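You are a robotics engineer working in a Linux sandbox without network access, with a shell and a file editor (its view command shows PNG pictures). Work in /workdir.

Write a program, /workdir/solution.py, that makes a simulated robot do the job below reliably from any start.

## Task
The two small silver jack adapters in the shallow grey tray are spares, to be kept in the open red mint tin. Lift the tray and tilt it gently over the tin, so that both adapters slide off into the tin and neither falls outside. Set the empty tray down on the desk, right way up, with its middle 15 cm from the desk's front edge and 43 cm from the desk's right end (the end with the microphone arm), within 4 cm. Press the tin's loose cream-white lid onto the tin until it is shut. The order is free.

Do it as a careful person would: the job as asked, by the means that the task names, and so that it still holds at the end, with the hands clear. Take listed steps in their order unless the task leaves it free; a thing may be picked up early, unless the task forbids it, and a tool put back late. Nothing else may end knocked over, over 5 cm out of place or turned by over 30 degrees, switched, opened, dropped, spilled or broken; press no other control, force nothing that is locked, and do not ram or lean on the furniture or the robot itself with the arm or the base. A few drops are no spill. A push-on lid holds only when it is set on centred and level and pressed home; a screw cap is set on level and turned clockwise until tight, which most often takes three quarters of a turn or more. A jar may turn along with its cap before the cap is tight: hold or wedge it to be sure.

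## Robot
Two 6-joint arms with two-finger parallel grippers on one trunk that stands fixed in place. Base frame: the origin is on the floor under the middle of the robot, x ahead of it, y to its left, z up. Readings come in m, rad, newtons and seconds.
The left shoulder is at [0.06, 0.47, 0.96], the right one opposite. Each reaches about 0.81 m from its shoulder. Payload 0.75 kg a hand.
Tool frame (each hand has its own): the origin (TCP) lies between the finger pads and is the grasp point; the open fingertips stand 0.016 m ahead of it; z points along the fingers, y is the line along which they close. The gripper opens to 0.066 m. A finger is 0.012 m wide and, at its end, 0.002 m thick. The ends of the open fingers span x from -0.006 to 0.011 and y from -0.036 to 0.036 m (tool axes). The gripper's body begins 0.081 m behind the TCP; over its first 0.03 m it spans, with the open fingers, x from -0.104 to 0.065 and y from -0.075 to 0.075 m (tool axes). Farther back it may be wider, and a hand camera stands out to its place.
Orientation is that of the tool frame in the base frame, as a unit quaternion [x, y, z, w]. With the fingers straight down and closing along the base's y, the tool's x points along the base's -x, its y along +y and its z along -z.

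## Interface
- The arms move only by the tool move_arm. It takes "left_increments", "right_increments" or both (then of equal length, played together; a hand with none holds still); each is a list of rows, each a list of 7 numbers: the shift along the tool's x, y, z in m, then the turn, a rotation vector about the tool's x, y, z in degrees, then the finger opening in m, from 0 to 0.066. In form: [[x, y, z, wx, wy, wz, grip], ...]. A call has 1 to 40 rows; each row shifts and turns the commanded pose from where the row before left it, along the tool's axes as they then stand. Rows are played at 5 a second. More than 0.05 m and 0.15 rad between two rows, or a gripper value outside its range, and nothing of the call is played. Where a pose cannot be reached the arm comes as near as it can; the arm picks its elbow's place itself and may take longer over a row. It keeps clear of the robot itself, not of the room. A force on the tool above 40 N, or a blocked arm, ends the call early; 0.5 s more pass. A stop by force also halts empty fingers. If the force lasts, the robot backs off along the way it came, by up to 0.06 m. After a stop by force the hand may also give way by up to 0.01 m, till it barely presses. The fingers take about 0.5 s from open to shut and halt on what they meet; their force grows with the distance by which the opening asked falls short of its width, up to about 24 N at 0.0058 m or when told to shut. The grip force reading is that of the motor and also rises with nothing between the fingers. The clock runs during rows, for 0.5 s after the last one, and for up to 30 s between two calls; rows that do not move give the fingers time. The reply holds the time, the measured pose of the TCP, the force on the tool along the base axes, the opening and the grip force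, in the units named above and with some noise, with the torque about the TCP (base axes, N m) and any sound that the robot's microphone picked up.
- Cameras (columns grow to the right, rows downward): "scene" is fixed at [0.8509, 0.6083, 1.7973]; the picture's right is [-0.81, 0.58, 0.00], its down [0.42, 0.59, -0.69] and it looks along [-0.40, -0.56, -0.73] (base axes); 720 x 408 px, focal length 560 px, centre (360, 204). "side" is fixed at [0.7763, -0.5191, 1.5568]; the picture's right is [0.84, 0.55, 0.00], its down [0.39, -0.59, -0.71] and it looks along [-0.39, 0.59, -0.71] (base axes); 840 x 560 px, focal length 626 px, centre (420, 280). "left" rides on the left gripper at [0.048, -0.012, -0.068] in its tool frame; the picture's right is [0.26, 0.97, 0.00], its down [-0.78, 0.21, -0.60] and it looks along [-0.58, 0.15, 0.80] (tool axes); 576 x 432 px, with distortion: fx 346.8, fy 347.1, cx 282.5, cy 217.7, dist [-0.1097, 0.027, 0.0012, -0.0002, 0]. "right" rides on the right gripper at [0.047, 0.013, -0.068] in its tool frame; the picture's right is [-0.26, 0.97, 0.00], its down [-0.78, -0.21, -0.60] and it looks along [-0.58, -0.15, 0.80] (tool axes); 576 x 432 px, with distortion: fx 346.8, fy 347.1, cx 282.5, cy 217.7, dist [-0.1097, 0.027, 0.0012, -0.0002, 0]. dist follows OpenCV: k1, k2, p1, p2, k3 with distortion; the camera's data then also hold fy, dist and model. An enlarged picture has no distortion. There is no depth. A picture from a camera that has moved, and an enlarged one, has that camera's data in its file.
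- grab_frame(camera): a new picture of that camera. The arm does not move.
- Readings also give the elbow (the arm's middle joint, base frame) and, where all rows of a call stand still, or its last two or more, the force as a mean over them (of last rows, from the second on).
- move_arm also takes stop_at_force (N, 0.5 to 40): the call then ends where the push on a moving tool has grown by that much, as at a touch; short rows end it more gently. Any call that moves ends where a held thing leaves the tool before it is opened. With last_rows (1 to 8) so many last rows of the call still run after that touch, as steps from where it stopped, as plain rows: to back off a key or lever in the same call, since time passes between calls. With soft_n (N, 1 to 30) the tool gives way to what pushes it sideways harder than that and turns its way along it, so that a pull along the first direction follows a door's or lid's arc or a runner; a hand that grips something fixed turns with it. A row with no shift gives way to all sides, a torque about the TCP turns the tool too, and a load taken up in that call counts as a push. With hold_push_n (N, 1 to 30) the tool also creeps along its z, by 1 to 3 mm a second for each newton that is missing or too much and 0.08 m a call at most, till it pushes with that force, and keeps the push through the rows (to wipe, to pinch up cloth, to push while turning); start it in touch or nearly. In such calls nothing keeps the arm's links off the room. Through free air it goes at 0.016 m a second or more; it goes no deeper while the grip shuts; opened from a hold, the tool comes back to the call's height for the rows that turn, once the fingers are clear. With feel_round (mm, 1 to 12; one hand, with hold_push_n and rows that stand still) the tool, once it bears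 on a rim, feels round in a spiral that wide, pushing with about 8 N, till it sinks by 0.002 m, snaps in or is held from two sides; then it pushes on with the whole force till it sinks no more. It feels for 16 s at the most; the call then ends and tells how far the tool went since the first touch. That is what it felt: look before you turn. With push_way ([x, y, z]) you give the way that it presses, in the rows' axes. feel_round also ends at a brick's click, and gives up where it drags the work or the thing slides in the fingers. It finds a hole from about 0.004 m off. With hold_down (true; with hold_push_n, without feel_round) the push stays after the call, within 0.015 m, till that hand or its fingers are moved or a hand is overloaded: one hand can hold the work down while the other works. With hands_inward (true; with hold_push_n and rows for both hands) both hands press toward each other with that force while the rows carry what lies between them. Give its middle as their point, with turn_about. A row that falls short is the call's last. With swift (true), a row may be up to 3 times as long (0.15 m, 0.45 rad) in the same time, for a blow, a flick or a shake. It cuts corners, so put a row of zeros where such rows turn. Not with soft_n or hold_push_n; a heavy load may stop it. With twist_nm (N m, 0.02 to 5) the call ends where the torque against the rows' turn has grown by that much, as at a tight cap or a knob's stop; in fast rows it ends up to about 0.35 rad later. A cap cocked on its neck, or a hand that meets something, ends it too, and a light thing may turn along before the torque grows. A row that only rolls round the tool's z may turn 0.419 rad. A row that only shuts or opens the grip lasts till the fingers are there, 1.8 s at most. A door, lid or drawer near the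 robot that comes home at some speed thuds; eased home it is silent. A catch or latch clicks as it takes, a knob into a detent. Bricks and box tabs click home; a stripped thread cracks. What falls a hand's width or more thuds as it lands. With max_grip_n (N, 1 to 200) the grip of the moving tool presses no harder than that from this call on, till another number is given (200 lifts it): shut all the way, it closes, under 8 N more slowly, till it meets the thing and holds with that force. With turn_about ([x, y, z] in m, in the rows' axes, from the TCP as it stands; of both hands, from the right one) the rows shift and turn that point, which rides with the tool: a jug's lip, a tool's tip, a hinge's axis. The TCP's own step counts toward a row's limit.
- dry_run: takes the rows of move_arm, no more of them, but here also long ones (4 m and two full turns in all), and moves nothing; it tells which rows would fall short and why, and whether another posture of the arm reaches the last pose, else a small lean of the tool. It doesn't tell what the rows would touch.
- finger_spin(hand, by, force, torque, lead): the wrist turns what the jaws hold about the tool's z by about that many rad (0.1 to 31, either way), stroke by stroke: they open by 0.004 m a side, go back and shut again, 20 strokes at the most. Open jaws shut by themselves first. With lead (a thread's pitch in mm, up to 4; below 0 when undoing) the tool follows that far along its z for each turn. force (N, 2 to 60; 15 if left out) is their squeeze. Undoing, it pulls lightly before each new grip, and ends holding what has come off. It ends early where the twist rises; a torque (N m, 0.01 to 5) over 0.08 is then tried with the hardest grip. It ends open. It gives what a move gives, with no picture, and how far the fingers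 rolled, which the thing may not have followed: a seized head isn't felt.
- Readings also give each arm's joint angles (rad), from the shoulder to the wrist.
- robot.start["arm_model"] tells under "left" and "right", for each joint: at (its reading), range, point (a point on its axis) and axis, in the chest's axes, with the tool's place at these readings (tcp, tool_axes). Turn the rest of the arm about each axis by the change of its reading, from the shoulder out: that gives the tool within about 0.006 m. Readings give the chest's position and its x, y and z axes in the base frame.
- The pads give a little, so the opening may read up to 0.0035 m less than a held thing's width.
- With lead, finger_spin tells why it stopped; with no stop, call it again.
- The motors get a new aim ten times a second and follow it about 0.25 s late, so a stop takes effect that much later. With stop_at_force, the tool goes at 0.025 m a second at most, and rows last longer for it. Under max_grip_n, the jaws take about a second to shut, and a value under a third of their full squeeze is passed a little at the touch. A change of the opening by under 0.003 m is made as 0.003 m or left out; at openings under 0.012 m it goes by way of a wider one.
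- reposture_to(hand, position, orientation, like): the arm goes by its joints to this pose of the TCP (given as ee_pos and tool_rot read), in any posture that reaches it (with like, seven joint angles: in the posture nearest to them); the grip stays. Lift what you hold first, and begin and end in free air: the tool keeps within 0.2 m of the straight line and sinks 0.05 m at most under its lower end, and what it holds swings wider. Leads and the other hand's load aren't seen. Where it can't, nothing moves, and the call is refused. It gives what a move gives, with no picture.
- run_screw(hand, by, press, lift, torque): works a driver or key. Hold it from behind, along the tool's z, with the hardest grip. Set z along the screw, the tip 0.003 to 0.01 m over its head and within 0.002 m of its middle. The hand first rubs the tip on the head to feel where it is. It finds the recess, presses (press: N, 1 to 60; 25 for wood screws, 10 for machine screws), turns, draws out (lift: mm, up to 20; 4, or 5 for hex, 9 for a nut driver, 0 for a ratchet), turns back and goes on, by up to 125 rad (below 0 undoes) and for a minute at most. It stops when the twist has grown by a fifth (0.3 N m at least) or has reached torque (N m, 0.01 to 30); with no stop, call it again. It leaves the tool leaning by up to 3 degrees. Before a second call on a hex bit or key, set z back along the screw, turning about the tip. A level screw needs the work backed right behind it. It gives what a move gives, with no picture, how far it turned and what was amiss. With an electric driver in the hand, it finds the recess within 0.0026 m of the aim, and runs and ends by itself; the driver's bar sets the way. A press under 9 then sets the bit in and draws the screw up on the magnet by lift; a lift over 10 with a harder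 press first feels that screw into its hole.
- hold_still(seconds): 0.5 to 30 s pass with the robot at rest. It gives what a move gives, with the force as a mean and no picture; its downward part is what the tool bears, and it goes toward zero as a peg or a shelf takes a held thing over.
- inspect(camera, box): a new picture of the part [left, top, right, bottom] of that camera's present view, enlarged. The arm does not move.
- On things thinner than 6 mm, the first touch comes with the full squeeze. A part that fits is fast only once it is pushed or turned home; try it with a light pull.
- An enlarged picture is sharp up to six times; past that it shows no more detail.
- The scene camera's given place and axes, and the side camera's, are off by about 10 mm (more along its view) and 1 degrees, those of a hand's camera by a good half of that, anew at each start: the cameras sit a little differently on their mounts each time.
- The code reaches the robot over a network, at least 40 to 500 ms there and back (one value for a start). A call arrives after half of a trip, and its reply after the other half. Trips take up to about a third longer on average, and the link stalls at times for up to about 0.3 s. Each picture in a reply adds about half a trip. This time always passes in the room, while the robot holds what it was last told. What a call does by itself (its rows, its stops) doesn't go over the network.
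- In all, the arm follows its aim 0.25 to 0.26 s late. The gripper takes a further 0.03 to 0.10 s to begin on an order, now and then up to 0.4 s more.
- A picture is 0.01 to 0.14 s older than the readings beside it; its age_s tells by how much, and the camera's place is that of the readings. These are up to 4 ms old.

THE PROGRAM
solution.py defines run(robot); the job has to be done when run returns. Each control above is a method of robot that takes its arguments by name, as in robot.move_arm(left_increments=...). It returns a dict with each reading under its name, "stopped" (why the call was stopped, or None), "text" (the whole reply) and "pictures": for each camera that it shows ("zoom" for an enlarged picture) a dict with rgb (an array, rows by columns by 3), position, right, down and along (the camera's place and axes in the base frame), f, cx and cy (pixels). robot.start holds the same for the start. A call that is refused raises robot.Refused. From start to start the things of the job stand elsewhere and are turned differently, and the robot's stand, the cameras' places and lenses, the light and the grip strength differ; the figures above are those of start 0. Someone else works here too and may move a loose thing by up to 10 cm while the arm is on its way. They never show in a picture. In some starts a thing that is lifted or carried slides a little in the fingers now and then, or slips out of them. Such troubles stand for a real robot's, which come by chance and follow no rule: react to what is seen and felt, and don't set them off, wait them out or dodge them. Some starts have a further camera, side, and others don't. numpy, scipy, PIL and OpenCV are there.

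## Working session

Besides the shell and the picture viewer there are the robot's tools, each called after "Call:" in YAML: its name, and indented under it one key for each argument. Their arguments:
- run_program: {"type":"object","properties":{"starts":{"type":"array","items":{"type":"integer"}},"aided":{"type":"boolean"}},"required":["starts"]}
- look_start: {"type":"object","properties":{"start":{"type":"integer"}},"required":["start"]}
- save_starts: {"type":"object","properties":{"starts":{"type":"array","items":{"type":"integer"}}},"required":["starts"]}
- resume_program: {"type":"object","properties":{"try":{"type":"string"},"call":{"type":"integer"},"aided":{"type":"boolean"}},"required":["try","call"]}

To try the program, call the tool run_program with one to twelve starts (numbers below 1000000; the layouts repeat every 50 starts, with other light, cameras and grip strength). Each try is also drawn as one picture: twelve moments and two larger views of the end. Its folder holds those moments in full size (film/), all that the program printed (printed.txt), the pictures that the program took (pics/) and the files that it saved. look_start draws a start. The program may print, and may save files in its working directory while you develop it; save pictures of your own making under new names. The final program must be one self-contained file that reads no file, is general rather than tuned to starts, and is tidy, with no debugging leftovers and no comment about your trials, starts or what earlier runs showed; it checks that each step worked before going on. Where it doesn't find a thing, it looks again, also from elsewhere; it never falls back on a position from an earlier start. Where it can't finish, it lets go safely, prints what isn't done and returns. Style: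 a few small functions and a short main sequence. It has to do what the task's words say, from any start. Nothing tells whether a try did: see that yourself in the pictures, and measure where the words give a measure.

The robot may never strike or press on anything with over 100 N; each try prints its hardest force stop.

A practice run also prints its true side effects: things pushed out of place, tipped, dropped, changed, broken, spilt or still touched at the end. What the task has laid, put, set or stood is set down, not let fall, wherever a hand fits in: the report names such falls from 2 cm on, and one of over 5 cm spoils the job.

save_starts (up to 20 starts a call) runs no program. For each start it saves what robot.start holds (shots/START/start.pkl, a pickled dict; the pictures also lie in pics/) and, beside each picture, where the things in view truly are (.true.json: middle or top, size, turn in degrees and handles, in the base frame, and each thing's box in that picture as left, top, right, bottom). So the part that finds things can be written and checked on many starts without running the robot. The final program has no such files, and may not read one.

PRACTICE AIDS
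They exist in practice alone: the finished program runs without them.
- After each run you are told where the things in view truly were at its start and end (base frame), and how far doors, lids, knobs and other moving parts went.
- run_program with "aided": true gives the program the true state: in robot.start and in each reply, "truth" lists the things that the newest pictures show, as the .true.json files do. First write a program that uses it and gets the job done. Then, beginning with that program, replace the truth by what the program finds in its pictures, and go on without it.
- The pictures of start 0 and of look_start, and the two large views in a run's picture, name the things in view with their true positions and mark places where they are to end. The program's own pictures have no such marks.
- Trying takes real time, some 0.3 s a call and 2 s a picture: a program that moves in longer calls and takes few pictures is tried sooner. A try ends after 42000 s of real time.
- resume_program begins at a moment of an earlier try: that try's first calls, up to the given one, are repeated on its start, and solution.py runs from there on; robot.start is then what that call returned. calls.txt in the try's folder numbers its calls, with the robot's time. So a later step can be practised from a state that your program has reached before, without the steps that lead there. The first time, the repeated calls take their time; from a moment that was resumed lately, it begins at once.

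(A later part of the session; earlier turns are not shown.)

```bash
cd /workdir; cat src/a_geometry.py src/b_vision.py
```

```text
"""Pour two jack adapters from a tray into a tin, set the tray down and shut the tin.

Poses are 4 x 4 matrices in the base frame, lengths are in metres and angles in degrees.
A thing's frame lies in the middle of its underside, with x along its length.
"""
from collections import namedtuple
from contextlib import suppress
from functools import partial
from itertools import product

import cv2
import numpy as np
from numpy.linalg import inv, norm
from scipy.ndimage import binary_opening, gaussian_filter1d
from scipy.spatial.distance import cdist
from scipy.spatial.transform import Rotation


class Trouble(Exception):
    """A step did not work."""


# ---------------------------------------------------------------- poses

def frame(rotation=np.eye(3), position=(0, 0, 0)):
    T = np.eye(4)
    T[:3, :3], T[:3, 3] = rotation, position
    return T


def shift(x=0.0, y=0.0, z=0.0):
    return frame(position=(x, y, z))


def turn(axis, degrees):
    i, j = {'x': (1, 2), 'y': (2, 0), 'z': (0, 1)}[axis]
    c, s, T = np.cos(np.radians(degrees)), np.sin(np.radians(degrees)), np.eye(4)
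    T[i, i], T[i, j], T[j, i], T[j, j] = c, -s, s, c
    return T


def twist(vector):
    """The pose of a shift and a rotation vector (rad), given as six numbers."""
    return frame(Rotation.from_rotvec(vector[3:]).as_matrix(), vector[:3])


def apply(T, points):
    return np.asarray(points) @ T[:3, :3].T + T[:3, 3]


def rotation_vector(T):
    return Rotation.from_matrix(T[:3, :3]).as_rotvec()


def heading(T):
    return np.degrees(np.arctan2(T[1, 0], T[0, 0]))


def tilt(T):
    return np.degrees(np.arccos(min(T[2, 2], 1)))


def level(T):
    return shift(*T[:3, 3]) @ turn('z', heading(T))


def apart(A, B):
    return norm((A - B)[:2, 3])


def facing(T, like):
    """T or T turned by half a turn, whichever heads more like the other pose."""
    return T if T[:2, 0] @ like[:2, 0] >= 0 else T @ turn('z', 180)


def reread(goal, before, now):
    """A goal shifted by the gap between two readings of a thing, unless that has been moved."""
    return shift(*(now - before)[:3, 3]) @ goal if apart(before, now) < 0.045 else goal


def hand(x, y, z, yaw=0, lean=0):
    """A tool pose with the fingers down, their tips leaning toward the heading yaw."""
    return shift(x, y, z) @ turn('z', yaw) @ turn('y', 180 - lean)


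def pinch(x, y, z, yaw, lean):
    """Like hand, for the point between the pads' ends."""
    return hand(x, y, z, yaw, lean) @ shift(z=-0.012)


def hover(T):
    """The tool pose from which a grasp is begun and to which the hand withdraws."""
    return shift(z=0.035) @ T @ shift(z=-0.02)


def between(A, B, stride):
    """Poses from A (left out) to B, at most a stride apart; a radian counts as 0.22 m."""
    way, swing = (B - A)[:3, 3], rotation_vector(inv(A) @ B)
    count = int(max(norm(way), 0.22 * norm(swing)) / stride) + 1
    return [shift(*way * t) @ A @ twist(np.r_[0, 0, 0, swing * t])
            for t in np.arange(1, count + 1) / count]


# ---------------------------------------------------------------- seeing

def redness(r, g, b):
    return (r - 1.6 * g + 0.6 * np.minimum(b, g)) / (r + 25)


def greyness(r, g, b):
    return (np.minimum(r, b) + 1) / (np.maximum(r, b) + 15)


def whiteness(r, g, b):
    return np.minimum(r, b) / 255


def woodiness(r, g, b):
    return (r - b) / 255


def darkness(r, g, b):
    return -np.log(r + 40)


def ring(length, width, radius, z):
    """The corner points of a level rectangle with rounded corners."""
    angles = np.radians([a + 90 * k for k in range(4) for a in (0, 30, 60, 90)])
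    corners = np.repeat([[1, 1], [-1, 1], [-1, -1], [1, -1]], 4, 0)
    middles = corners * [length / 2 - radius, width / 2 - radius]
    return np.c_[middles + radius * np.c_[np.cos(angles), np.sin(angles)], np.full(16, z)]


def solid(length, width, radius, *levels):
    """The points of a rounded block, from an inset and a height for each of its levels."""
    return np.vstack([ring(length - 2 * inset, width - 2 * inset, radius - inset, z)
                      for inset, z in levels])


def loop(points):
    """The edges from each of the points to the next."""
    return list(zip(points, np.roll(points, -1, 0)))


# A shape stands out by a colour measure along the silhouette of one of its hulls, and along the
# inner edges of its rim. The tray has four hulls, since its long and its short outer walls may
# each be lit or dark. Whole favours poses at whose silhouette the colour ends, and pull those
# near the guess. Edges are looked for within ever shorter reaches, in pixels.
Shape = namedtuple('Shape', 'name length width height colour hulls rim whole pull reaches',
                   defaults=[[], 0, 0, (12, 8, 5, 3, 3)])
TRAY_RIM = loop(ring(0.145, 0.095, 0.003, 0.014))
TIN = Shape('tin', 0.065, 0.05, 0.07, redness, [solid(0.065, 0.05, 0.003, (0, 0), (0, 0.07))])
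LID = Shape('lid', 0.068, 0.053, 0.012, whiteness, [ring(0.068, 0.053, 0.003, 0.012)])
TRAY = Shape('tray', 0.15, 0.1, 0.014, greyness,
             [np.r_[ring(0.15, 0.1, 0.005, 0.014), ring(length, width, 0.005, 0)]
              for length, width in product((0.15, 0.1), (0.1, 0.05))], pull=0.04)
ADAPTER = Shape('adapter', 0.046, 0.007, 0.009, greyness, [ring(0.046, 0.008, 0.002, 0.005)])
# From very near, their rounded edges matter.
SHADED_TIN = TIN._replace(
    hulls=[solid(0.065, 0.05, 0.004, (0, 0), (0, 0.0693), (0.0007, 0.07))],
    rim=loop(ring(0.0604, 0.0454, 0.002, 0.0697)), whole=1)
HELD_LID = LID._replace(
    hulls=[solid(0.068, 0.053, 0.003, (0.0027, 0), (0.0008, 0.0008), (0, 0.0027),
                 (0, 0.0093), (0.0008, 0.0112), (0.0027, 0.012))])
TILTED_TRAY = TRAY._replace(
    hulls=[solid(0.15, 0.1, 0.005, (0.001, 0), (0, 0.001), (0, 0.014))],
    rim=TRAY_RIM[11:], whole=0.5, pull=0.1, reaches=(24, 16, *TRAY.reaches))
ROUND_LID = solid(0.072, 0.057, 0.003, (0, -0.002), (0, 0.014))
TRAY_WALL, TRAY_FLOOR, TIN_WALL = 0.0025, 0.0035, 0.002


class Picture:
    """A camera's picture with its lens and its pose."""

    def __init__(self, data):
        self.rgb = cv2.GaussianBlur(data['rgb'].astype(np.float32), (0, 0), 0.7)
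        axes = np.array([data['right'], data['down'], data['along']]).T
        self.pose = frame(Rotation.from_matrix(axes).as_matrix(), data['position'])
        self.focal = np.array([data['f'], data.get('fy', data['f'])])
        self.centre = np.array([data['cx'], data['cy']]) - 0.5
        self.distortion = data.get('dist', np.zeros(5))

    def colour(self, measure):
        return measure(*cv2.split(self.rgb)).astype(np.float32)

    def project(self, points):
        x, y, z = np.moveaxis(apply(inv(self.pose), points), -1, 0)
        x, y = np.clip([x, y] / np.maximum(z, 1e-6), -1.5, 1.5)
        k1, k2, p1, p2, _ = self.distortion
        r = x * x + y * y
        gain = 1 + k1 * r + k2 * r * r + 2 * (p1 * y + p2 * x)
        return np.stack([x * gain + p2 * r, y * gain + p1 * r], -1) * self.focal + self.centre

    def scale(self, T):
        """Pixels per metre at a pose."""
        return self.focal[0] / max((inv(self.pose) @ T)[2, 3], 0.05)


def sample(image, pixels):
    """The image's values at a grid of pixels; NaN outside the image."""
    return cv2.remap(image, pixels.astype(np.float32), None, cv2.INTER_LINEAR,
                     borderValue=(np.nan,) * 3)


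def overhead(picture, measure, plane, xs, ys):
    """A colour measure as seen from above on a plane, with a row for each x."""
    grid = np.stack([*np.meshgrid(xs, ys, indexing='ij'), np.zeros((len(xs), len(ys)))], -1)
    return sample(picture.colour(measure), picture.project(apply(plane, grid)))


def silhouette(picture, hull, T):
    """The edges that bound a hull in the picture, as pairs of points in its own frame."""
    pixels = picture.project(apply(T, hull)).astype(np.float32)
    return loop(hull[cv2.convexHull(pixels, returnPoints=False).ravel()])


def outline(picture, hull, rim, T):
    return silhouette(picture, hull, T) + rim


def tray_edges(picture, T):
    """Where the tray's foot and its bright rim may stand out."""
    foot = [(a, b) for a, b in silhouette(picture, TRAY.hulls[0], T) if a[2] + b[2] == 0]
    return foot + outline(picture, ring(0.15, 0.1, 0.005, 0.014), TRAY_RIM, T)


def trace(picture, edges, T, spacing):
    """Points along the edges and the outward normal of each in the picture."""
    points, ways = [], []
    for a, b in edges:
        count = round(norm(b - a) / spacing)
        points += [a + (b - a) * (k + 0.5) / count for k in range(count)]
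        ways += [b - a] * count
    points, ways = np.array(points), np.array(ways)
    way = picture.project(apply(T, points + 0.01 * ways)) - picture.project(apply(T, points))
    return points, way[:, ::-1] * [1, -1] / (norm(way, axis=1, keepdims=True) + 1e-9)


def search(picture, image, edges, T, span, spacing):
    """For several depths: the best contrast across the edges within the span, and its pose."""
    steps = np.linspace(-span, span, 17)
    points, normals = trace(picture, edges, T, spacing)
    normals = normals * max(0.1 * span * picture.scale(T), 2)
    for depth in np.linspace(-1.2 * span, 1.2 * span, 7):
        shifts = np.array(list(product(steps, steps, [depth]))) @ picture.pose[:3, :3].T
        pixels = picture.project(apply(T, points) + shifts[:, None])
        contrast = sample(image, pixels - normals) - sample(image, pixels + normals)
        scores = np.clip(np.nan_to_num(contrast), -0.2, 0.2).mean(1)
        yield scores.max(), shift(*shifts[scores.argmax()]) @ T


def nearest_edges(image, pixels, normals, reach):
    """Where the image falls most steeply along each normal, and how far to trust that."""
    steps = np.arange(-reach - 3, reach + 3.1, 0.5)
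    profiles = sample(image, pixels[:, None] + steps[:, None] * normals[:, None])
    slopes = np.nan_to_num(-2 * gaussian_filter1d(profiles, 1.5, order=1, mode='nearest'))
    k = 6 + np.argmax(slopes[:, 6:-6] * (1 - 0.4 * (steps[6:-6] / reach) ** 2), 1)
    a, b, c = (slopes[np.arange(len(k)), k + i] for i in (-1, 0, 1))
    offsets = steps[k] + np.clip(0.25 * (a - c) / np.minimum(a - 2 * b + c, -1e-9), -0.5, 0.5)
    return pixels + offsets[:, None] * normals, (b > 0.015) * np.clip(b / 0.05, 0, 1)


def refine(picture, image, edges_at, T, spacing, leeway, reaches=TRAY.reaches):
    """Fit a pose to the image's edges. Returns it and the share of edge points that agree."""
    prior, x = np.diag(np.array(leeway) ** -2.0), np.zeros(6)
    for reach in reaches:
        points, normals = trace(picture, edges_at(T @ twist(x)), T @ twist(x), spacing)
        pixels = picture.project(apply(T @ twist(x), points))
        found, trust = nearest_edges(image, pixels, normals, reach)

        def misfit(x):
            return ((picture.project(apply(T @ twist(x), points)) - found) * normals).sum(1)

        for _ in range(4):
            r = misfit(x)
            J = np.array([(misfit(x + 1e-5 * e) - r) / 1e-5 for e in np.eye(6)])
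            weighted = J * trust / (1 + (4 * r / reach) ** 2) ** 2 / (reach / 2) ** 2
            x = x - np.linalg.solve(weighted @ J.T + prior, weighted @ r + prior @ x)
    return T @ twist(x), np.mean(trust / (1 + (misfit(x) / 1.5) ** 4))


def wholeness(picture, image, shape, T):
    """From -1 to 1: how far the shape's colour ends at its silhouette and does not go on outside."""
    points, normals = trace(picture, silhouette(picture, shape.hulls[0], T), T, shape.length / 48)
    steps = np.array([-1.5, 1.5, 3, 5, 7, 9])[:, None, None] / 1000 * picture.scale(T)
    inside, *outside = sample(image, picture.project(apply(T, points)) + steps * normals)
    return np.clip(np.nan_to_num(inside - np.fmax.reduce(outside)) / 0.15, -1, 1).mean()


def fit(picture, shape, guess, span=0.02, turns=(0,), axis='z', sway=0.08, hidden=None):
    """The pose of a shape near a guess, and the share of its outline that is seen there.

    The guess is shifted by up to the span and turned about the axis by each of the turns.
    What lies behind the hull of the hidden points is left out.
    """
    image, spacing = picture.colour(shape.colour), shape.length / 12
    leeway, fits = (0.03, 0.03, 0.03, sway, sway, sway), []
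    if hidden is not None:
        cv2.fillConvexPoly(image, cv2.convexHull(np.int32(picture.project(hidden))), np.nan)
    for hull in shape.hulls:
        edges_at = partial(outline, picture, hull, shape.rim)
        starts = [start for T in (guess @ turn(axis, angle) for angle in turns)
                  for start in search(picture, image, edges_at(T), T, span, spacing)]
        starts = sorted(starts, key=lambda start: -start[0])[:4 + 3 * len(turns[:4])]
        fits += [refine(picture, image, edges_at, T, spacing / 4, leeway, shape.reaches)
                 for _, T in starts]
    if shape is TRAY:
        image, edges_at = picture.colour(whiteness), partial(tray_edges, picture)
        fits = [refine(picture, image, edges_at, T, spacing / 4, leeway, reaches)
                for T, _ in fits for reaches in (shape.reaches, shape.reaches[2:])]
    merits = [seen + shape.whole * wholeness(picture, image, shape, T)
              - shape.pull * (norm((T - guess)[:3, 3]) / span) ** 2 for T, seen in fits]
    return fits[np.argmax(merits)]


def spots(picture, shape, near, radius):
    """The likeliest poses of a shape that stands in the plane of near, within a radius of it."""
    cell, hull = 0.003, shape.hulls[0]
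    steps, height = np.arange(-radius - 0.1, radius + 0.1, cell), hull[:, 2].mean()
    plane = shift(*near[:3, 3]) @ shift(z=height)
    image = overhead(picture, shape.colour, plane, steps, steps)
    way = np.hypot(steps[:, None], steps) / radius
    free = ~np.isnan(image) & (way < 1)
    image = np.nan_to_num(image, nan=np.nanmedian(np.r_[image.ravel(), 0]))
    ray, grid, scores = (plane - picture.pose)[:3, 3], np.mgrid[-40:41, -40:41], []
    for angle in range(0, 180, 10):
        corners = apply(turn('z', angle), hull) - np.outer(hull[:, 2] - height, ray / ray[2])
        polygon = cv2.convexHull(np.int32(corners[:, 1::-1] / cell + 40.5))
        inside = cv2.fillConvexPoly(np.zeros((81, 81)), polygon, 1)
        rim = cv2.dilate(inside, np.ones((9, 9))) - inside
        x, y = np.tensordot(turn('z', -angle)[:2, :2] / [[shape.length], [shape.width]], grid, 1)
        masks = [inside] + [rim * (a > np.abs(b)) for a, b in ((x, y), (-x, y), (y, x), (-y, x))]
        middle, *sides = (cv2.filter2D(image, -1, mask / mask.sum()) for mask in masks)
        scores.append(2 * middle - np.mean(sides, 0) - np.max(sides, 0))
    peaks = {}
    while len(peaks) < 3 and np.max(free * scores) > 0:
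        k, i, j = np.unravel_index(np.argmax(free * scores), np.shape(scores))
        peaks[steps[i], steps[j], 10 * k] = scores[k][i, j] * (1 - 0.3 * way[i, j] ** 2)
        free &= np.hypot(steps[:, None] - steps[i], steps - steps[j]) > 0.8 * shape.length
    return [shift(*near[:3, 3]) @ shift(x, y) @ turn('z', angle)
            for x, y, angle in sorted(peaks, key=peaks.get, reverse=True)]


def spot_bar(picture, shape, near, radius):
    """Like spots, for a small bright bar that has bare wood all round it."""
    steps, origin = np.arange(-radius - 0.04, radius + 0.04, 0.001), shift(*near[:3, 3])
    image, wood = (np.nan_to_num(overhead(picture, measure, origin @ shift(z=0.005), steps, steps))
                   for measure in (shape.colour, woodiness))
    bars = np.uint8(cv2.morphologyEx(image, cv2.MORPH_TOPHAT, np.ones((21, 21))) > 0.15)
    bars = cv2.morphologyEx(bars, cv2.MORPH_CLOSE, np.ones((5, 5)))
    for contour in cv2.findContours(bars, cv2.RETR_EXTERNAL, cv2.CHAIN_APPROX_NONE)[0]:
        middle, sides, angle = cv2.minAreaRect(contour)
        y, x = steps[0] + 0.001 * np.array(middle)
        if 27 < max(sides) < 56 and 5 < min(sides) < 14 and np.hypot(x, y) < radius:
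            box = np.int32(cv2.boxPoints((middle, np.add(sides, 16), angle)))
            rim = cv2.polylines(np.zeros_like(bars), [box], True, 1) > 0
            inside = cv2.fillPoly(np.zeros_like(bars), [contour], 1) > 0
            bare = (wood[rim] > 0.2) & (image[rim] < 0.64)
            if np.percentile(image[inside], 80) > 0.68 and bare.mean() > 0.75:
                angle = 90 * (sides[0] > sides[1]) - angle
                return facing(origin @ shift(x, y) @ turn('z', angle), near)
    raise Trouble(f'no {shape.name} is seen on the desk')


def desk_corner(picture, tray):
    """The desk's front right corner, x pointing away, seen in the plane that the tray lies on."""
    xs, ys, edges = np.arange(-0.35, 0.3, 0.002), np.arange(-0.35, 0.1, 0.002), []
    for angle in np.arange(-9, 9.1, 0.5):
        plane = tray @ turn('z', angle - heading(tray))
        green = overhead(picture, lambda r, g, b: g, plane, xs, ys)
        wood = overhead(picture, woodiness, plane, xs, ys) > 0.2
        rise = np.nan_to_num((green[4:] - green[:-4]) * wood[4:]).mean(1)
        edges.append((rise.max(), plane @ shift(xs[2 + rise.argmax()])))
    rise, front = max(edges, key=lambda edge: edge[0])
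    xs, ys = np.arange(0.01, 0.035, 0.002), np.arange(-0.75, 0, 0.002)
    strip = overhead(picture, redness, front, xs, ys).mean(0)
    end = binary_opening(strip > 0.55 * np.percentile(np.nan_to_num(strip), 90), np.ones(5)).argmax()
    if rise < 20 or end < 6 or np.isnan(strip[end - 6]):
        raise Trouble('the edges of the desk are not seen')
    return front @ shift(y=ys[end] - 0.01)  # the end is seen a little short


def adapters_along(picture, tray):
    """The x of the adapter toward the tray's -y and of the other one; None if it is empty."""
    xs, ys = np.arange(-0.066, 0.066, 0.001), np.arange(-0.046, 0.046, 0.001)
    image = np.nan_to_num(overhead(picture, darkness, tray @ shift(z=0.008), xs, ys))
    lines = np.uint8(cv2.morphologyEx(image, cv2.MORPH_TOPHAT, np.ones((9, 9))) > 0.13)
    blob = cv2.morphologyEx(lines, cv2.MORPH_CLOSE, np.ones((9, 9)), borderValue=0)
    blob = cv2.morphologyEx(blob, cv2.MORPH_OPEN, np.ones((5, 5)), borderValue=0)
    x = xs[np.nonzero(blob.T)[1]]
    return [half.mean() for half in np.array_split(x, 2)] if len(x) > 80 else None


def dark_rings(picture, tin):
    """How many dark rings of adapters are seen on the tin's floor; each shows two or three."""
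    xs, ys = np.arange(-0.03, 0.03, 0.0005), np.arange(-0.022, 0.022, 0.0005)
    image = overhead(picture, lambda r, g, b: -np.log(b + 40), tin @ shift(z=0.008), xs, ys)
    lines = cv2.morphologyEx(np.nan_to_num(image), cv2.MORPH_TOPHAT, np.ones((5, 1))) > 0.2
    lines = cv2.morphologyEx(np.uint8(lines), cv2.MORPH_OPEN, np.ones((1, 3)))
    return cv2.connectedComponents(cv2.dilate(lines, np.ones((3, 3))))[0] - 1


def red_unchanged(before, after):
    """The share of a picture's red pixels that are about as bright in a later one."""
    change = np.log((after.rgb[..., 0] + 10) / (before.rgb[..., 0] + 10))
    return np.mean(np.abs(change[before.colour(redness) > 0.3]) < 0.3)


def finger_edges(opening):
    """The edges of both fingers' ends that a hand's camera sees, in the tool frame."""
    corners = np.array([[10.7, 9.3, -1.1], [6.2, 1.9, 18.9], [6.2, -0.1, 18.9],
                        [-3.4, -0.1, 18.9], [-10.8, 1.9, -1.1]]) / 1000 + [0, opening / 2, 0]
    edges = [(corners[i + 1], corners[i]) for i in (0, 2, 3)]
    return edges + [(b * [1, -1, 1], a * [1, -1, 1]) for a, b in edges]
```

```bash
cd /workdir; cat src/c_arm.py src/d_steps.py
```

```text
# ---------------------------------------------------------------- moving

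OPEN = 0.066
LIFT = shift(z=0.025)
SIGN = {'left': -1, 'right': 1}
STRAIGHT = 49  # the elbow's angle below which the arm is hard to steer
# How far at least each joint's command leads it while its angle falls, and while it rises.
FRICTION = np.array([[-0.05, -1.7, -0.3, 0, -0.1, 0], [0.1, 0.5, 0.3, 0, 0.1, 0]])


def shoulder(side):
    return np.array([0.06, -0.47 * SIGN[side], 0.96])


def tool_pose(side, q):
    return (shift(*shoulder(side)) @ turn('z', q[0]) @ turn('y', q[1]) @ shift(0.0596, 0, 0.3)
            @ turn('y', q[2]) @ shift(z=0.3) @ turn('z', q[3]) @ turn('y', q[4])
            @ turn('z', q[5]) @ shift(z=0.2))


def joint_angles(side, T):
    """The joint angles of a tool pose, with the elbow up and the wrist bent down."""
    wrist = apply(T, (0, 0, -0.2)) - shoulder(side)
    upper, offset = np.hypot(0.0596, 0.3), np.arctan2(0.0596, 0.3)
    bend = np.arccos(np.clip((wrist @ wrist - upper ** 2 - 0.09) / (0.6 * upper), -1, 1))
    lift = (np.arctan2(norm(wrist[:2]), wrist[2]) - offset
            - np.arctan2(0.3 * np.sin(bend), upper + 0.3 * np.cos(bend)))
    arm = np.degrees([np.arctan2(wrist[1], wrist[0]), lift, bend + offset])
    M = (turn('z', arm[0]) @ turn('y', arm[1] + arm[2])).T @ T
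    return np.r_[arm, np.degrees([np.arctan2(M[1, 2], M[0, 2]), np.arccos(np.clip(M[2, 2], -1, 1)),
                                  np.arctan2(M[2, 1], -M[2, 0])])]


def forearm(side, T):
    """Points along the forearm and the wrist at a tool pose."""
    q = joint_angles(side, T)
    elbow = apply(turn('z', q[0]) @ turn('y', q[1]), (0.0596, 0, 0.3)) + shoulder(side)
    wrist, palm = apply(T, [(0, 0, -0.2), (0, 0, -0.1)])
    return np.r_[np.linspace(elbow, wrist, 12), np.linspace(wrist, palm, 4)]


def stretch(side, *poses):
    """A cost for a straight elbow on a way through the poses; inf if they are out of range."""
    way = [poses[0]] + [T for A, B in zip(poses, poses[1:]) for T in between(A, B, 0.04)]
    q = np.array([joint_angles(side, T) for T in way])
    inside = (q > [-160, -95, 37, -160, 14, -160]) & (q < [160, 66, 170, 160, 120, 160])
    if inside.all() and np.all(np.abs(np.diff(q, axis=0)) < 60):
        return max(62 - q[:, 2].min(), 0) + 3 * max(STRAIGHT - q[:, 2].min(), 0)
    return np.inf


class Arm:
    """One arm with its gripper and its camera."""

    def __init__(self, robot, side):
        self.robot, self.side, self.reading = robot, side, robot.start
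        self.command, self.opening, self.trail = self.pose, OPEN, []
        self.low = self.snapped = False
        self.lens = Picture(robot.start['pictures'][side])
        self.mount = self.given_mount = inv(self.pose) @ self.lens.pose

    @property
    def pose(self):
        return frame(Rotation.from_quat(self.reading[self.side + '_tool_rot']).as_matrix(),
                     self.reading[self.side + '_ee_pos'])

    @property
    def width(self):
        return self.reading[self.side + '_width']

    @property
    def push(self):
        return self.reading[self.side + '_contact_force'][2]

    @property
    def joints(self):
        return joint_angles(self.side, self.pose)

    @property
    def lag(self):
        return joint_angles(self.side, self.command) - self.joints

    @property
    def holding(self):
        return bool(self.trail) and self.width > 0.001

    def play(self, way, rest):
        """Command the poses of a way, then rest for some rows. Returns why it stopped early."""
        rows = []
        for T in way:
            step, self.command = inv(self.command) @ T, T
            rows.append([*step[:3, 3], *np.degrees(rotation_vector(step)), self.opening])
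        rows = np.array(rows + [[0] * 6 + [self.opening]] * rest).tolist()
        for k in range(0, len(rows), 40):
            self.reading = self.robot.move_arm(**{self.side + '_increments': rows[k:k + 40]})
            self.snapped |= 'snap' in self.reading['text'].partition('heard:')[2]
            if self.reading['stopped']:
                self.command = self.pose
                return self.reading['stopped']
            if 'out of reach' in self.reading['text']:
                self.anchor()
                break
        return None

    def anchor(self):
        """Command the present pose anew, since the robot has cut a move short."""
        self.command, side = self.pose, self.side
        with suppress(self.robot.Refused):
            self.reading = self.robot.reposture_to(
                hand=side, position=self.reading[side + '_ee_pos'],
                orientation=self.reading[side + '_tool_rot'], like=self.reading[side + '_joint angles'])

    def move(self, goal=None, speed=0.12, rest=1):
        """Move in a straight line. With a straight elbow, friction alone can read as a blow."""
        for _ in range(3):
            stop = self.play([] if goal is None else between(self.command, goal, speed / 5), rest)
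            if not stop:
                return
            if 'force' not in stop or self.joints[2] > STRAIGHT:
                break
        raise Trouble(f'the {self.side} arm has {stop}')

    def nudge(self, goal, speed=0.06):
        """Move to a goal nearby, commanding beyond it what the joints lose to sag and friction."""
        aim, lag = joint_angles(self.side, goal), self.lag
        lag = np.where(aim < self.joints - 0.12, np.minimum(lag, FRICTION[0]), lag)
        lag = np.where(aim > self.joints + 0.12, np.maximum(lag, FRICTION[1]), lag)
        self.move(tool_pose(self.side, aim + lag), speed=speed, rest=0)

    def follow(self, *poses):
        """Carry what the hand holds through the poses, and remember them for the way back."""
        for pose in poses:
            self.nudge(pose, speed=0.08)
            self.trail.append(pose)

    def settle(self, goal, within=0.0015, height=0.003):
        """Nudge the tool until it is read at the goal, or bears on something above it."""
        for _ in range(6):
            rise = (goal - self.pose)[2, 3]
            if (apart(goal, self.pose) < within and abs(rise) < height
                    and norm(rotation_vector(inv(self.pose) @ goal)) < 0.01 + 7 * within):
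                break
            if rise < 0 and self.lag[1] > 2:
                break
            self.nudge(goal)

    def sink(self, line, step):
        """Nudge the tool a step down the vertical through a pose. Returns how far it went."""
        height = self.pose[2, 3]
        self.nudge(shift(z=height - step - line[2, 3]) @ line)
        return height - self.pose[2, 3]

    def touch_down(self, goal, within=0.0015):
        """Come down on a goal whose height is roughly known, until the tool rests lightly."""
        self.low, sunk = True, []
        self.settle(shift(z=0.017) @ goal, within, height=0.005)
        while self.pose[2, 3] > goal[2, 3] - 0.03 and len(sunk) < 20:
            sunk.append(self.sink(goal, 0.004))
            early = max((self.pose - goal)[2, 3] - 0.006, 0)  # friction stalls it too
            stalled = len(sunk) > 1 and sum(sunk[-2:]) < 0.003 and self.lag[1] > 1.15 + 60 * early
            if stalled or self.push > 22:
                eased = self.joints + self.lag * 0.8 / max(self.lag[1], 0.8)
                return self.move(tool_pose(self.side, eased), rest=0)
        raise Trouble(f'the {self.side} hand feels nothing to rest on')

    def press(self):
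        """Push straight down on what the tool rests on; less hard once that has snapped home."""
        command, pose = self.command, self.pose
        with suppress(Trouble):  # a stop by force is a full press too
            for _ in range(10):
                if self.push < (20 if self.snapped else 32):
                    self.sink(pose, 0.008)
            self.move(rest=2)
            self.move(command, speed=0.06, rest=0)

    def set_fingers(self, opening):
        self.opening = opening
        self.move(rest=4)

    def grip(self, width):
        """Shut the fingers on a thing of a known width."""
        self.low = True
        self.set_fingers(0)
        if not 0.88 * width - 0.001 < self.width < 1.08 * width + 0.003:
            raise Trouble(f'the {self.side} hand has missed its grasp')
        self.trail = [self.pose]

    def lift(self, height=0.025):
        self.settle(shift(z=height) @ self.pose, within=0.005, height=0.005)
        self.move()

    def put(self, goal, within=0.004):
        """Set down what the hand holds and withdraw. Returns the pose in which it let go."""
        self.touch_down(goal, within)
        rest, self.trail = self.pose, []
        self.set_fingers(min(self.width + 0.025, OPEN))
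        self.settle(shift(z=0.03) @ rest, within=0.004, height=0.008)
        self.move(hover(rest))
        self.low = False
        return rest

    def let_go(self):
        """Take what the hand holds back the way it came and set it down; lift an empty hand."""
        if self.holding:
            for pose in [self.pose, *self.trail[::-1]]:
                self.nudge(LIFT @ pose, speed=0.08)
            self.put(self.trail[0])
        elif self.low and self.pose[2, 3] < 0.95:
            self.set_fingers(min(self.width + 0.025, OPEN))
            self.nudge(hover(self.pose))
        self.trail, self.low = [], False

    def look(self, shape=None, at=None, margin=0.02):
        """A picture from the hand's camera: all of its view, or enlarged on a shape at a pose."""
        if shape is None:
            data = self.robot.grab_frame(camera=self.side)['pictures'][self.side]
        else:
            self.lens.pose = self.pose @ self.mount
            pixels, size = self.lens.project(apply(at, shape.hulls[0])), self.lens.rgb.shape[1::-1]
            half = (np.ptp(pixels, axis=0) / 2 + margin * self.lens.scale(at)) / size
            half = np.multiply(size, np.clip(half.max(), 0.09, 0.5))
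            middle = np.clip((pixels.min(0) + pixels.max(0)) / 2, half, size - half)
            box = [int(x) for x in (*(middle - half), *(middle + half))]
            data = self.robot.inspect(camera=self.side, box=box)['pictures']['zoom']
        picture = Picture(data)
        picture.pose = picture.pose @ inv(self.given_mount) @ self.mount
        return picture

    def calibrate(self, poses):
        """Find how the camera truly sits on the hand, from the open fingers in its picture."""
        self.opening = OPEN
        for pose in poses:
            self.move(pose, rest=2)
            picture, edges = self.look(), finger_edges(self.width)
            image = picture.colour(darkness)
            _, tool = max(search(picture, image, edges, self.pose, 0.014, 0.002), key=lambda s: s[0])
            tool, seen = refine(picture, image, lambda T: edges, tool, 0.001,
                                (0.005, 0.005, 0.008, 0.006, 0.006, 0.008))
            if seen > 0.7:
                self.mount = inv(tool) @ picture.pose
                return
        raise Trouble(f'the {self.side} camera does not make out its fingers')

    def viewpoint(self, T):
        """The pose from which the camera sees a thing from close by, clear of the fingers."""
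        x, y, _ = T[:3, 3] - shoulder(self.side)
        tool = hand(0, 0, 0, np.degrees(np.arctan2(y, x)), np.interp(np.hypot(x, y), (0.66, 0.78), (20, 35)))
        return shift(*(T[:3, 3] - apply(tool @ self.mount, (0, -0.035, 0.24)))) @ tool

    def aimed(self, eye, target):
        """The pose that puts the camera at eye, with the target in the middle of its picture."""
        x, y, z = np.subtract(target, eye)
        camera = (shift(*eye) @ turn('z', np.degrees(np.arctan2(y, x)))
                  @ turn('y', np.degrees(np.arctan2(np.hypot(x, y), z))) @ turn('z', 90))
        return camera @ inv(self.mount)


# ---------------------------------------------------------------- handling things

DESK = 0.8  # the height of its top
ON_TIN = shift(z=TIN.height)
PARK = {'left': hand(0.24, 0.3, 1.02, -40, 10), 'right': hand(0.22, -0.28, 0.97, 40, 15)}
HAND_BODY = np.array([*product((-0.04, 0.04), (-0.075, 0.075), (-0.081, -0.11)),
                      *product((-0.104, 0.07), (-0.04, 0.04), (-0.07, -0.13))])
MICROPHONE = np.linspace((0.175, -0.16, 0.378), (0.208, -0.078, 0.455), 5)  # in the frame front
# A way to move a thing: the arm, its pose in the thing's frame, the width between its fingers,
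# the poses that the thing is to pass, and a cost for ranking.
Plan = namedtuple('Plan', 'side grasp width way cost', defaults=[0])


def sight(arm, shape, guess, least, span=0.02, **options):
    """A thing's pose from an enlarged picture of the place where it should be."""
    T, seen = fit(arm.look(shape, guess, span + 0.01), shape, guess, span, **options)
    if seen < least:
        raise Trouble(f'the {shape.name} is not seen where it should be')
    return T


def find(arm, shape, near, radius, least=0.55):
    """A thing's pose, if it stands upright within a radius of near and in the camera's view."""
    picture = arm.look()
    if shape is ADAPTER:
        return spot_bar(picture, shape, near, radius)
    turns = range(0, 180, 10) if shape is TIN else (-5, 0, 5)
    for guess in (*spots(picture, shape, near, radius), near):
        wary = shape is LID and guess is not near  # other things are white too
        with suppress(Trouble):
            T = sight(arm, shape, guess, 0.8 if wary else least, 0.025, turns=turns)
            if tilt(T) < 15 and abs((T - near)[2, 3]) < 0.05:
                return facing(T, near)
    raise Trouble(f'the {shape.name} is not seen standing near its place')


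class Handler:
    """The two arms, where each thing was last seen, and which arm first took it from where."""

    def __init__(self, robot):
        self.arms = {side: Arm(robot, side) for side in SIGN}
        self.at, self.homes, self.front = {}, {}, None
        self.faults = Trouble, robot.Refused

    def note(self, shape, T, like):
        """Keep a seen pose, set level at the height of another."""
        self.at[shape.name] = shift(z=(like - T)[2, 3]) @ level(T)

    def park(self, arm):
        if not np.allclose(arm.command, PARK[arm.side]):
            arm.opening = OPEN
            if arm.command[2, 3] < 0.92:
                arm.move(arm.viewpoint(shift(*arm.command[:2, 3], DESK + 0.02)), rest=0)
            arm.move(PARK[arm.side])

    def use(self, side):
        """An arm, once the other one is out of its way."""
        self.park(self.arms['left' if side == 'right' else 'right'])
        return self.arms[side]

    def search(self, arm, shape, radius, *places):
        """Look for a thing round some places, from above the robot and from several sides."""
        arm.opening, sign = OPEN, SIGN[arm.side]
        for aside, near in product((0, -0.1, 0.06), places):
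            eye = 0.12, sign * (min(sign * near[1, 3], -0.07) + aside), 1.15
            arm.move(arm.aimed(eye, near[:3, 3]), rest=2)
            with suppress(Trouble):
                return self.note(shape, find(arm, shape, near, radius), near)
        raise Trouble(f'the {shape.name} is not found')

    def examine(self, arm, shape):
        """A thing's pose as an arm sees it from close by; it is searched for if it is gone."""
        arm.opening = OPEN
        for _ in range(3):
            near = self.at[shape.name]
            arm.move(arm.viewpoint(near @ shift(z=shape.height / 2)), rest=2)
            try:
                T = find(arm, shape, near, 0.14)
            except Trouble:
                on_tin = [ON_TIN @ self.at['tin']] if shape is LID else []
                self.search(arm, shape, 0.25, shift(z=DESK - near[2, 3]) @ near, *on_tin)
                continue
            self.note(shape, T, near)
            if apart(T, near) < 0.05:
                return T
        raise Trouble(f'the {shape.name} is not seen from close by')

    def strain(self, side, *poses):
        """Like stretch, and inf too if the arm would meet the desk, its shelf or its gear."""
        x, y, z = np.vstack([apply(inv(self.front) @ T, HAND_BODY) for T in poses]).T
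        floor = np.select([x > 0.378, y > 0.43, x > 0.28], [0.18, 0.1, 0.06], 0.03)
        gap = cdist(np.vstack([forearm(side, T) for T in poses]), apply(self.front, MICROPHONE)).min()
        if np.any(z < floor) or gap < 0.085:
            return np.inf
        return stretch(side, *poses) + 1000 * (max(x.max() - 0.355, 0) + max(0.1 - gap, 0))

    def choose(self, shape, plans):
        """The easiest of the plans, or None if none can be carried out."""
        T, best, least = self.at[shape.name], None, np.inf
        for plan in sorted(plans, key=lambda plan: plan.cost):
            if plan.cost < least:
                poses = [P @ plan.grasp for P in (T, LIFT @ T, *plan.way)]
                view = self.arms[plan.side].viewpoint(T)
                cost = plan.cost + 2 * self.strain(plan.side, view, hover(poses[0]), *poses)
                if cost < least:
                    best, least = plan, cost
        return best

    def confirm(self, shape, plans):
        """An arm's easiest plan once it has seen the thing from close by, and the pose it saw."""
        first = self.choose(shape, plans()) or next(iter(plans()))
        for side in dict.fromkeys(plan.side for plan in (first, *plans())):
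            T = self.examine(self.use(side), shape)
            plan = self.choose(shape, (plan for plan in plans() if plan.side == side))
            if plan:
                return plan, T
        raise Trouble(f'the {shape.name} is out of reach')

    def take(self, shape, plans):
        """Grasp a thing by the easiest plan. Returns that and the pose it was seen in."""
        plan, T = self.confirm(shape, plans)
        arm = self.arms[plan.side]
        arm.opening = min(plan.width + 0.028, OPEN)
        if shape is ADAPTER:
            arm.move(hover(T @ plan.grasp) @ shift(0.03), rest=2)
            with suppress(Trouble):
                T = find(arm, shape, T, 0.03)
        else:
            arm.move(hover(T @ plan.grasp), rest=2)
            T = sight(arm, shape, T, 0.15 if shape is TRAY else 0.3, 0.015, sway=0.02)
        if (self.at[shape.name] @ plan.grasp)[2, 3] < DESK + 0.04:
            arm.touch_down(shift(z=DESK - T[2, 3]) @ T @ plan.grasp)
            T = shift(z=(arm.pose - T @ plan.grasp)[2, 3]) @ T
        else:
            arm.settle(shift(z=0.03) @ T @ plan.grasp, height=0.006)
            arm.settle(T @ plan.grasp)
        arm.grip(plan.width)
        self.homes.setdefault(shape.name, (plan.side, self.at[shape.name]))
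        return plan, T

    def carry(self, shape, plans, height=0.025):
        """Move a thing low over the desk. If it slips out, it is looked for below the hand."""
        plan, T = self.take(shape, plans)
        arm, start, goal = self.arms[plan.side], self.at[shape.name], plan.way[-1]
        T = shift(*(goal - T)[:2, 3]) @ T @ turn('z', heading(goal) - heading(start))
        try:
            arm.lift(height)
            arm.follow(shift(z=height) @ T @ plan.grasp)
            arm.put(T @ plan.grasp)
        except Trouble:
            if not arm.holding:
                self.note(shape, arm.pose @ inv(plan.grasp), start)
            raise
        self.at[shape.name] = goal
```

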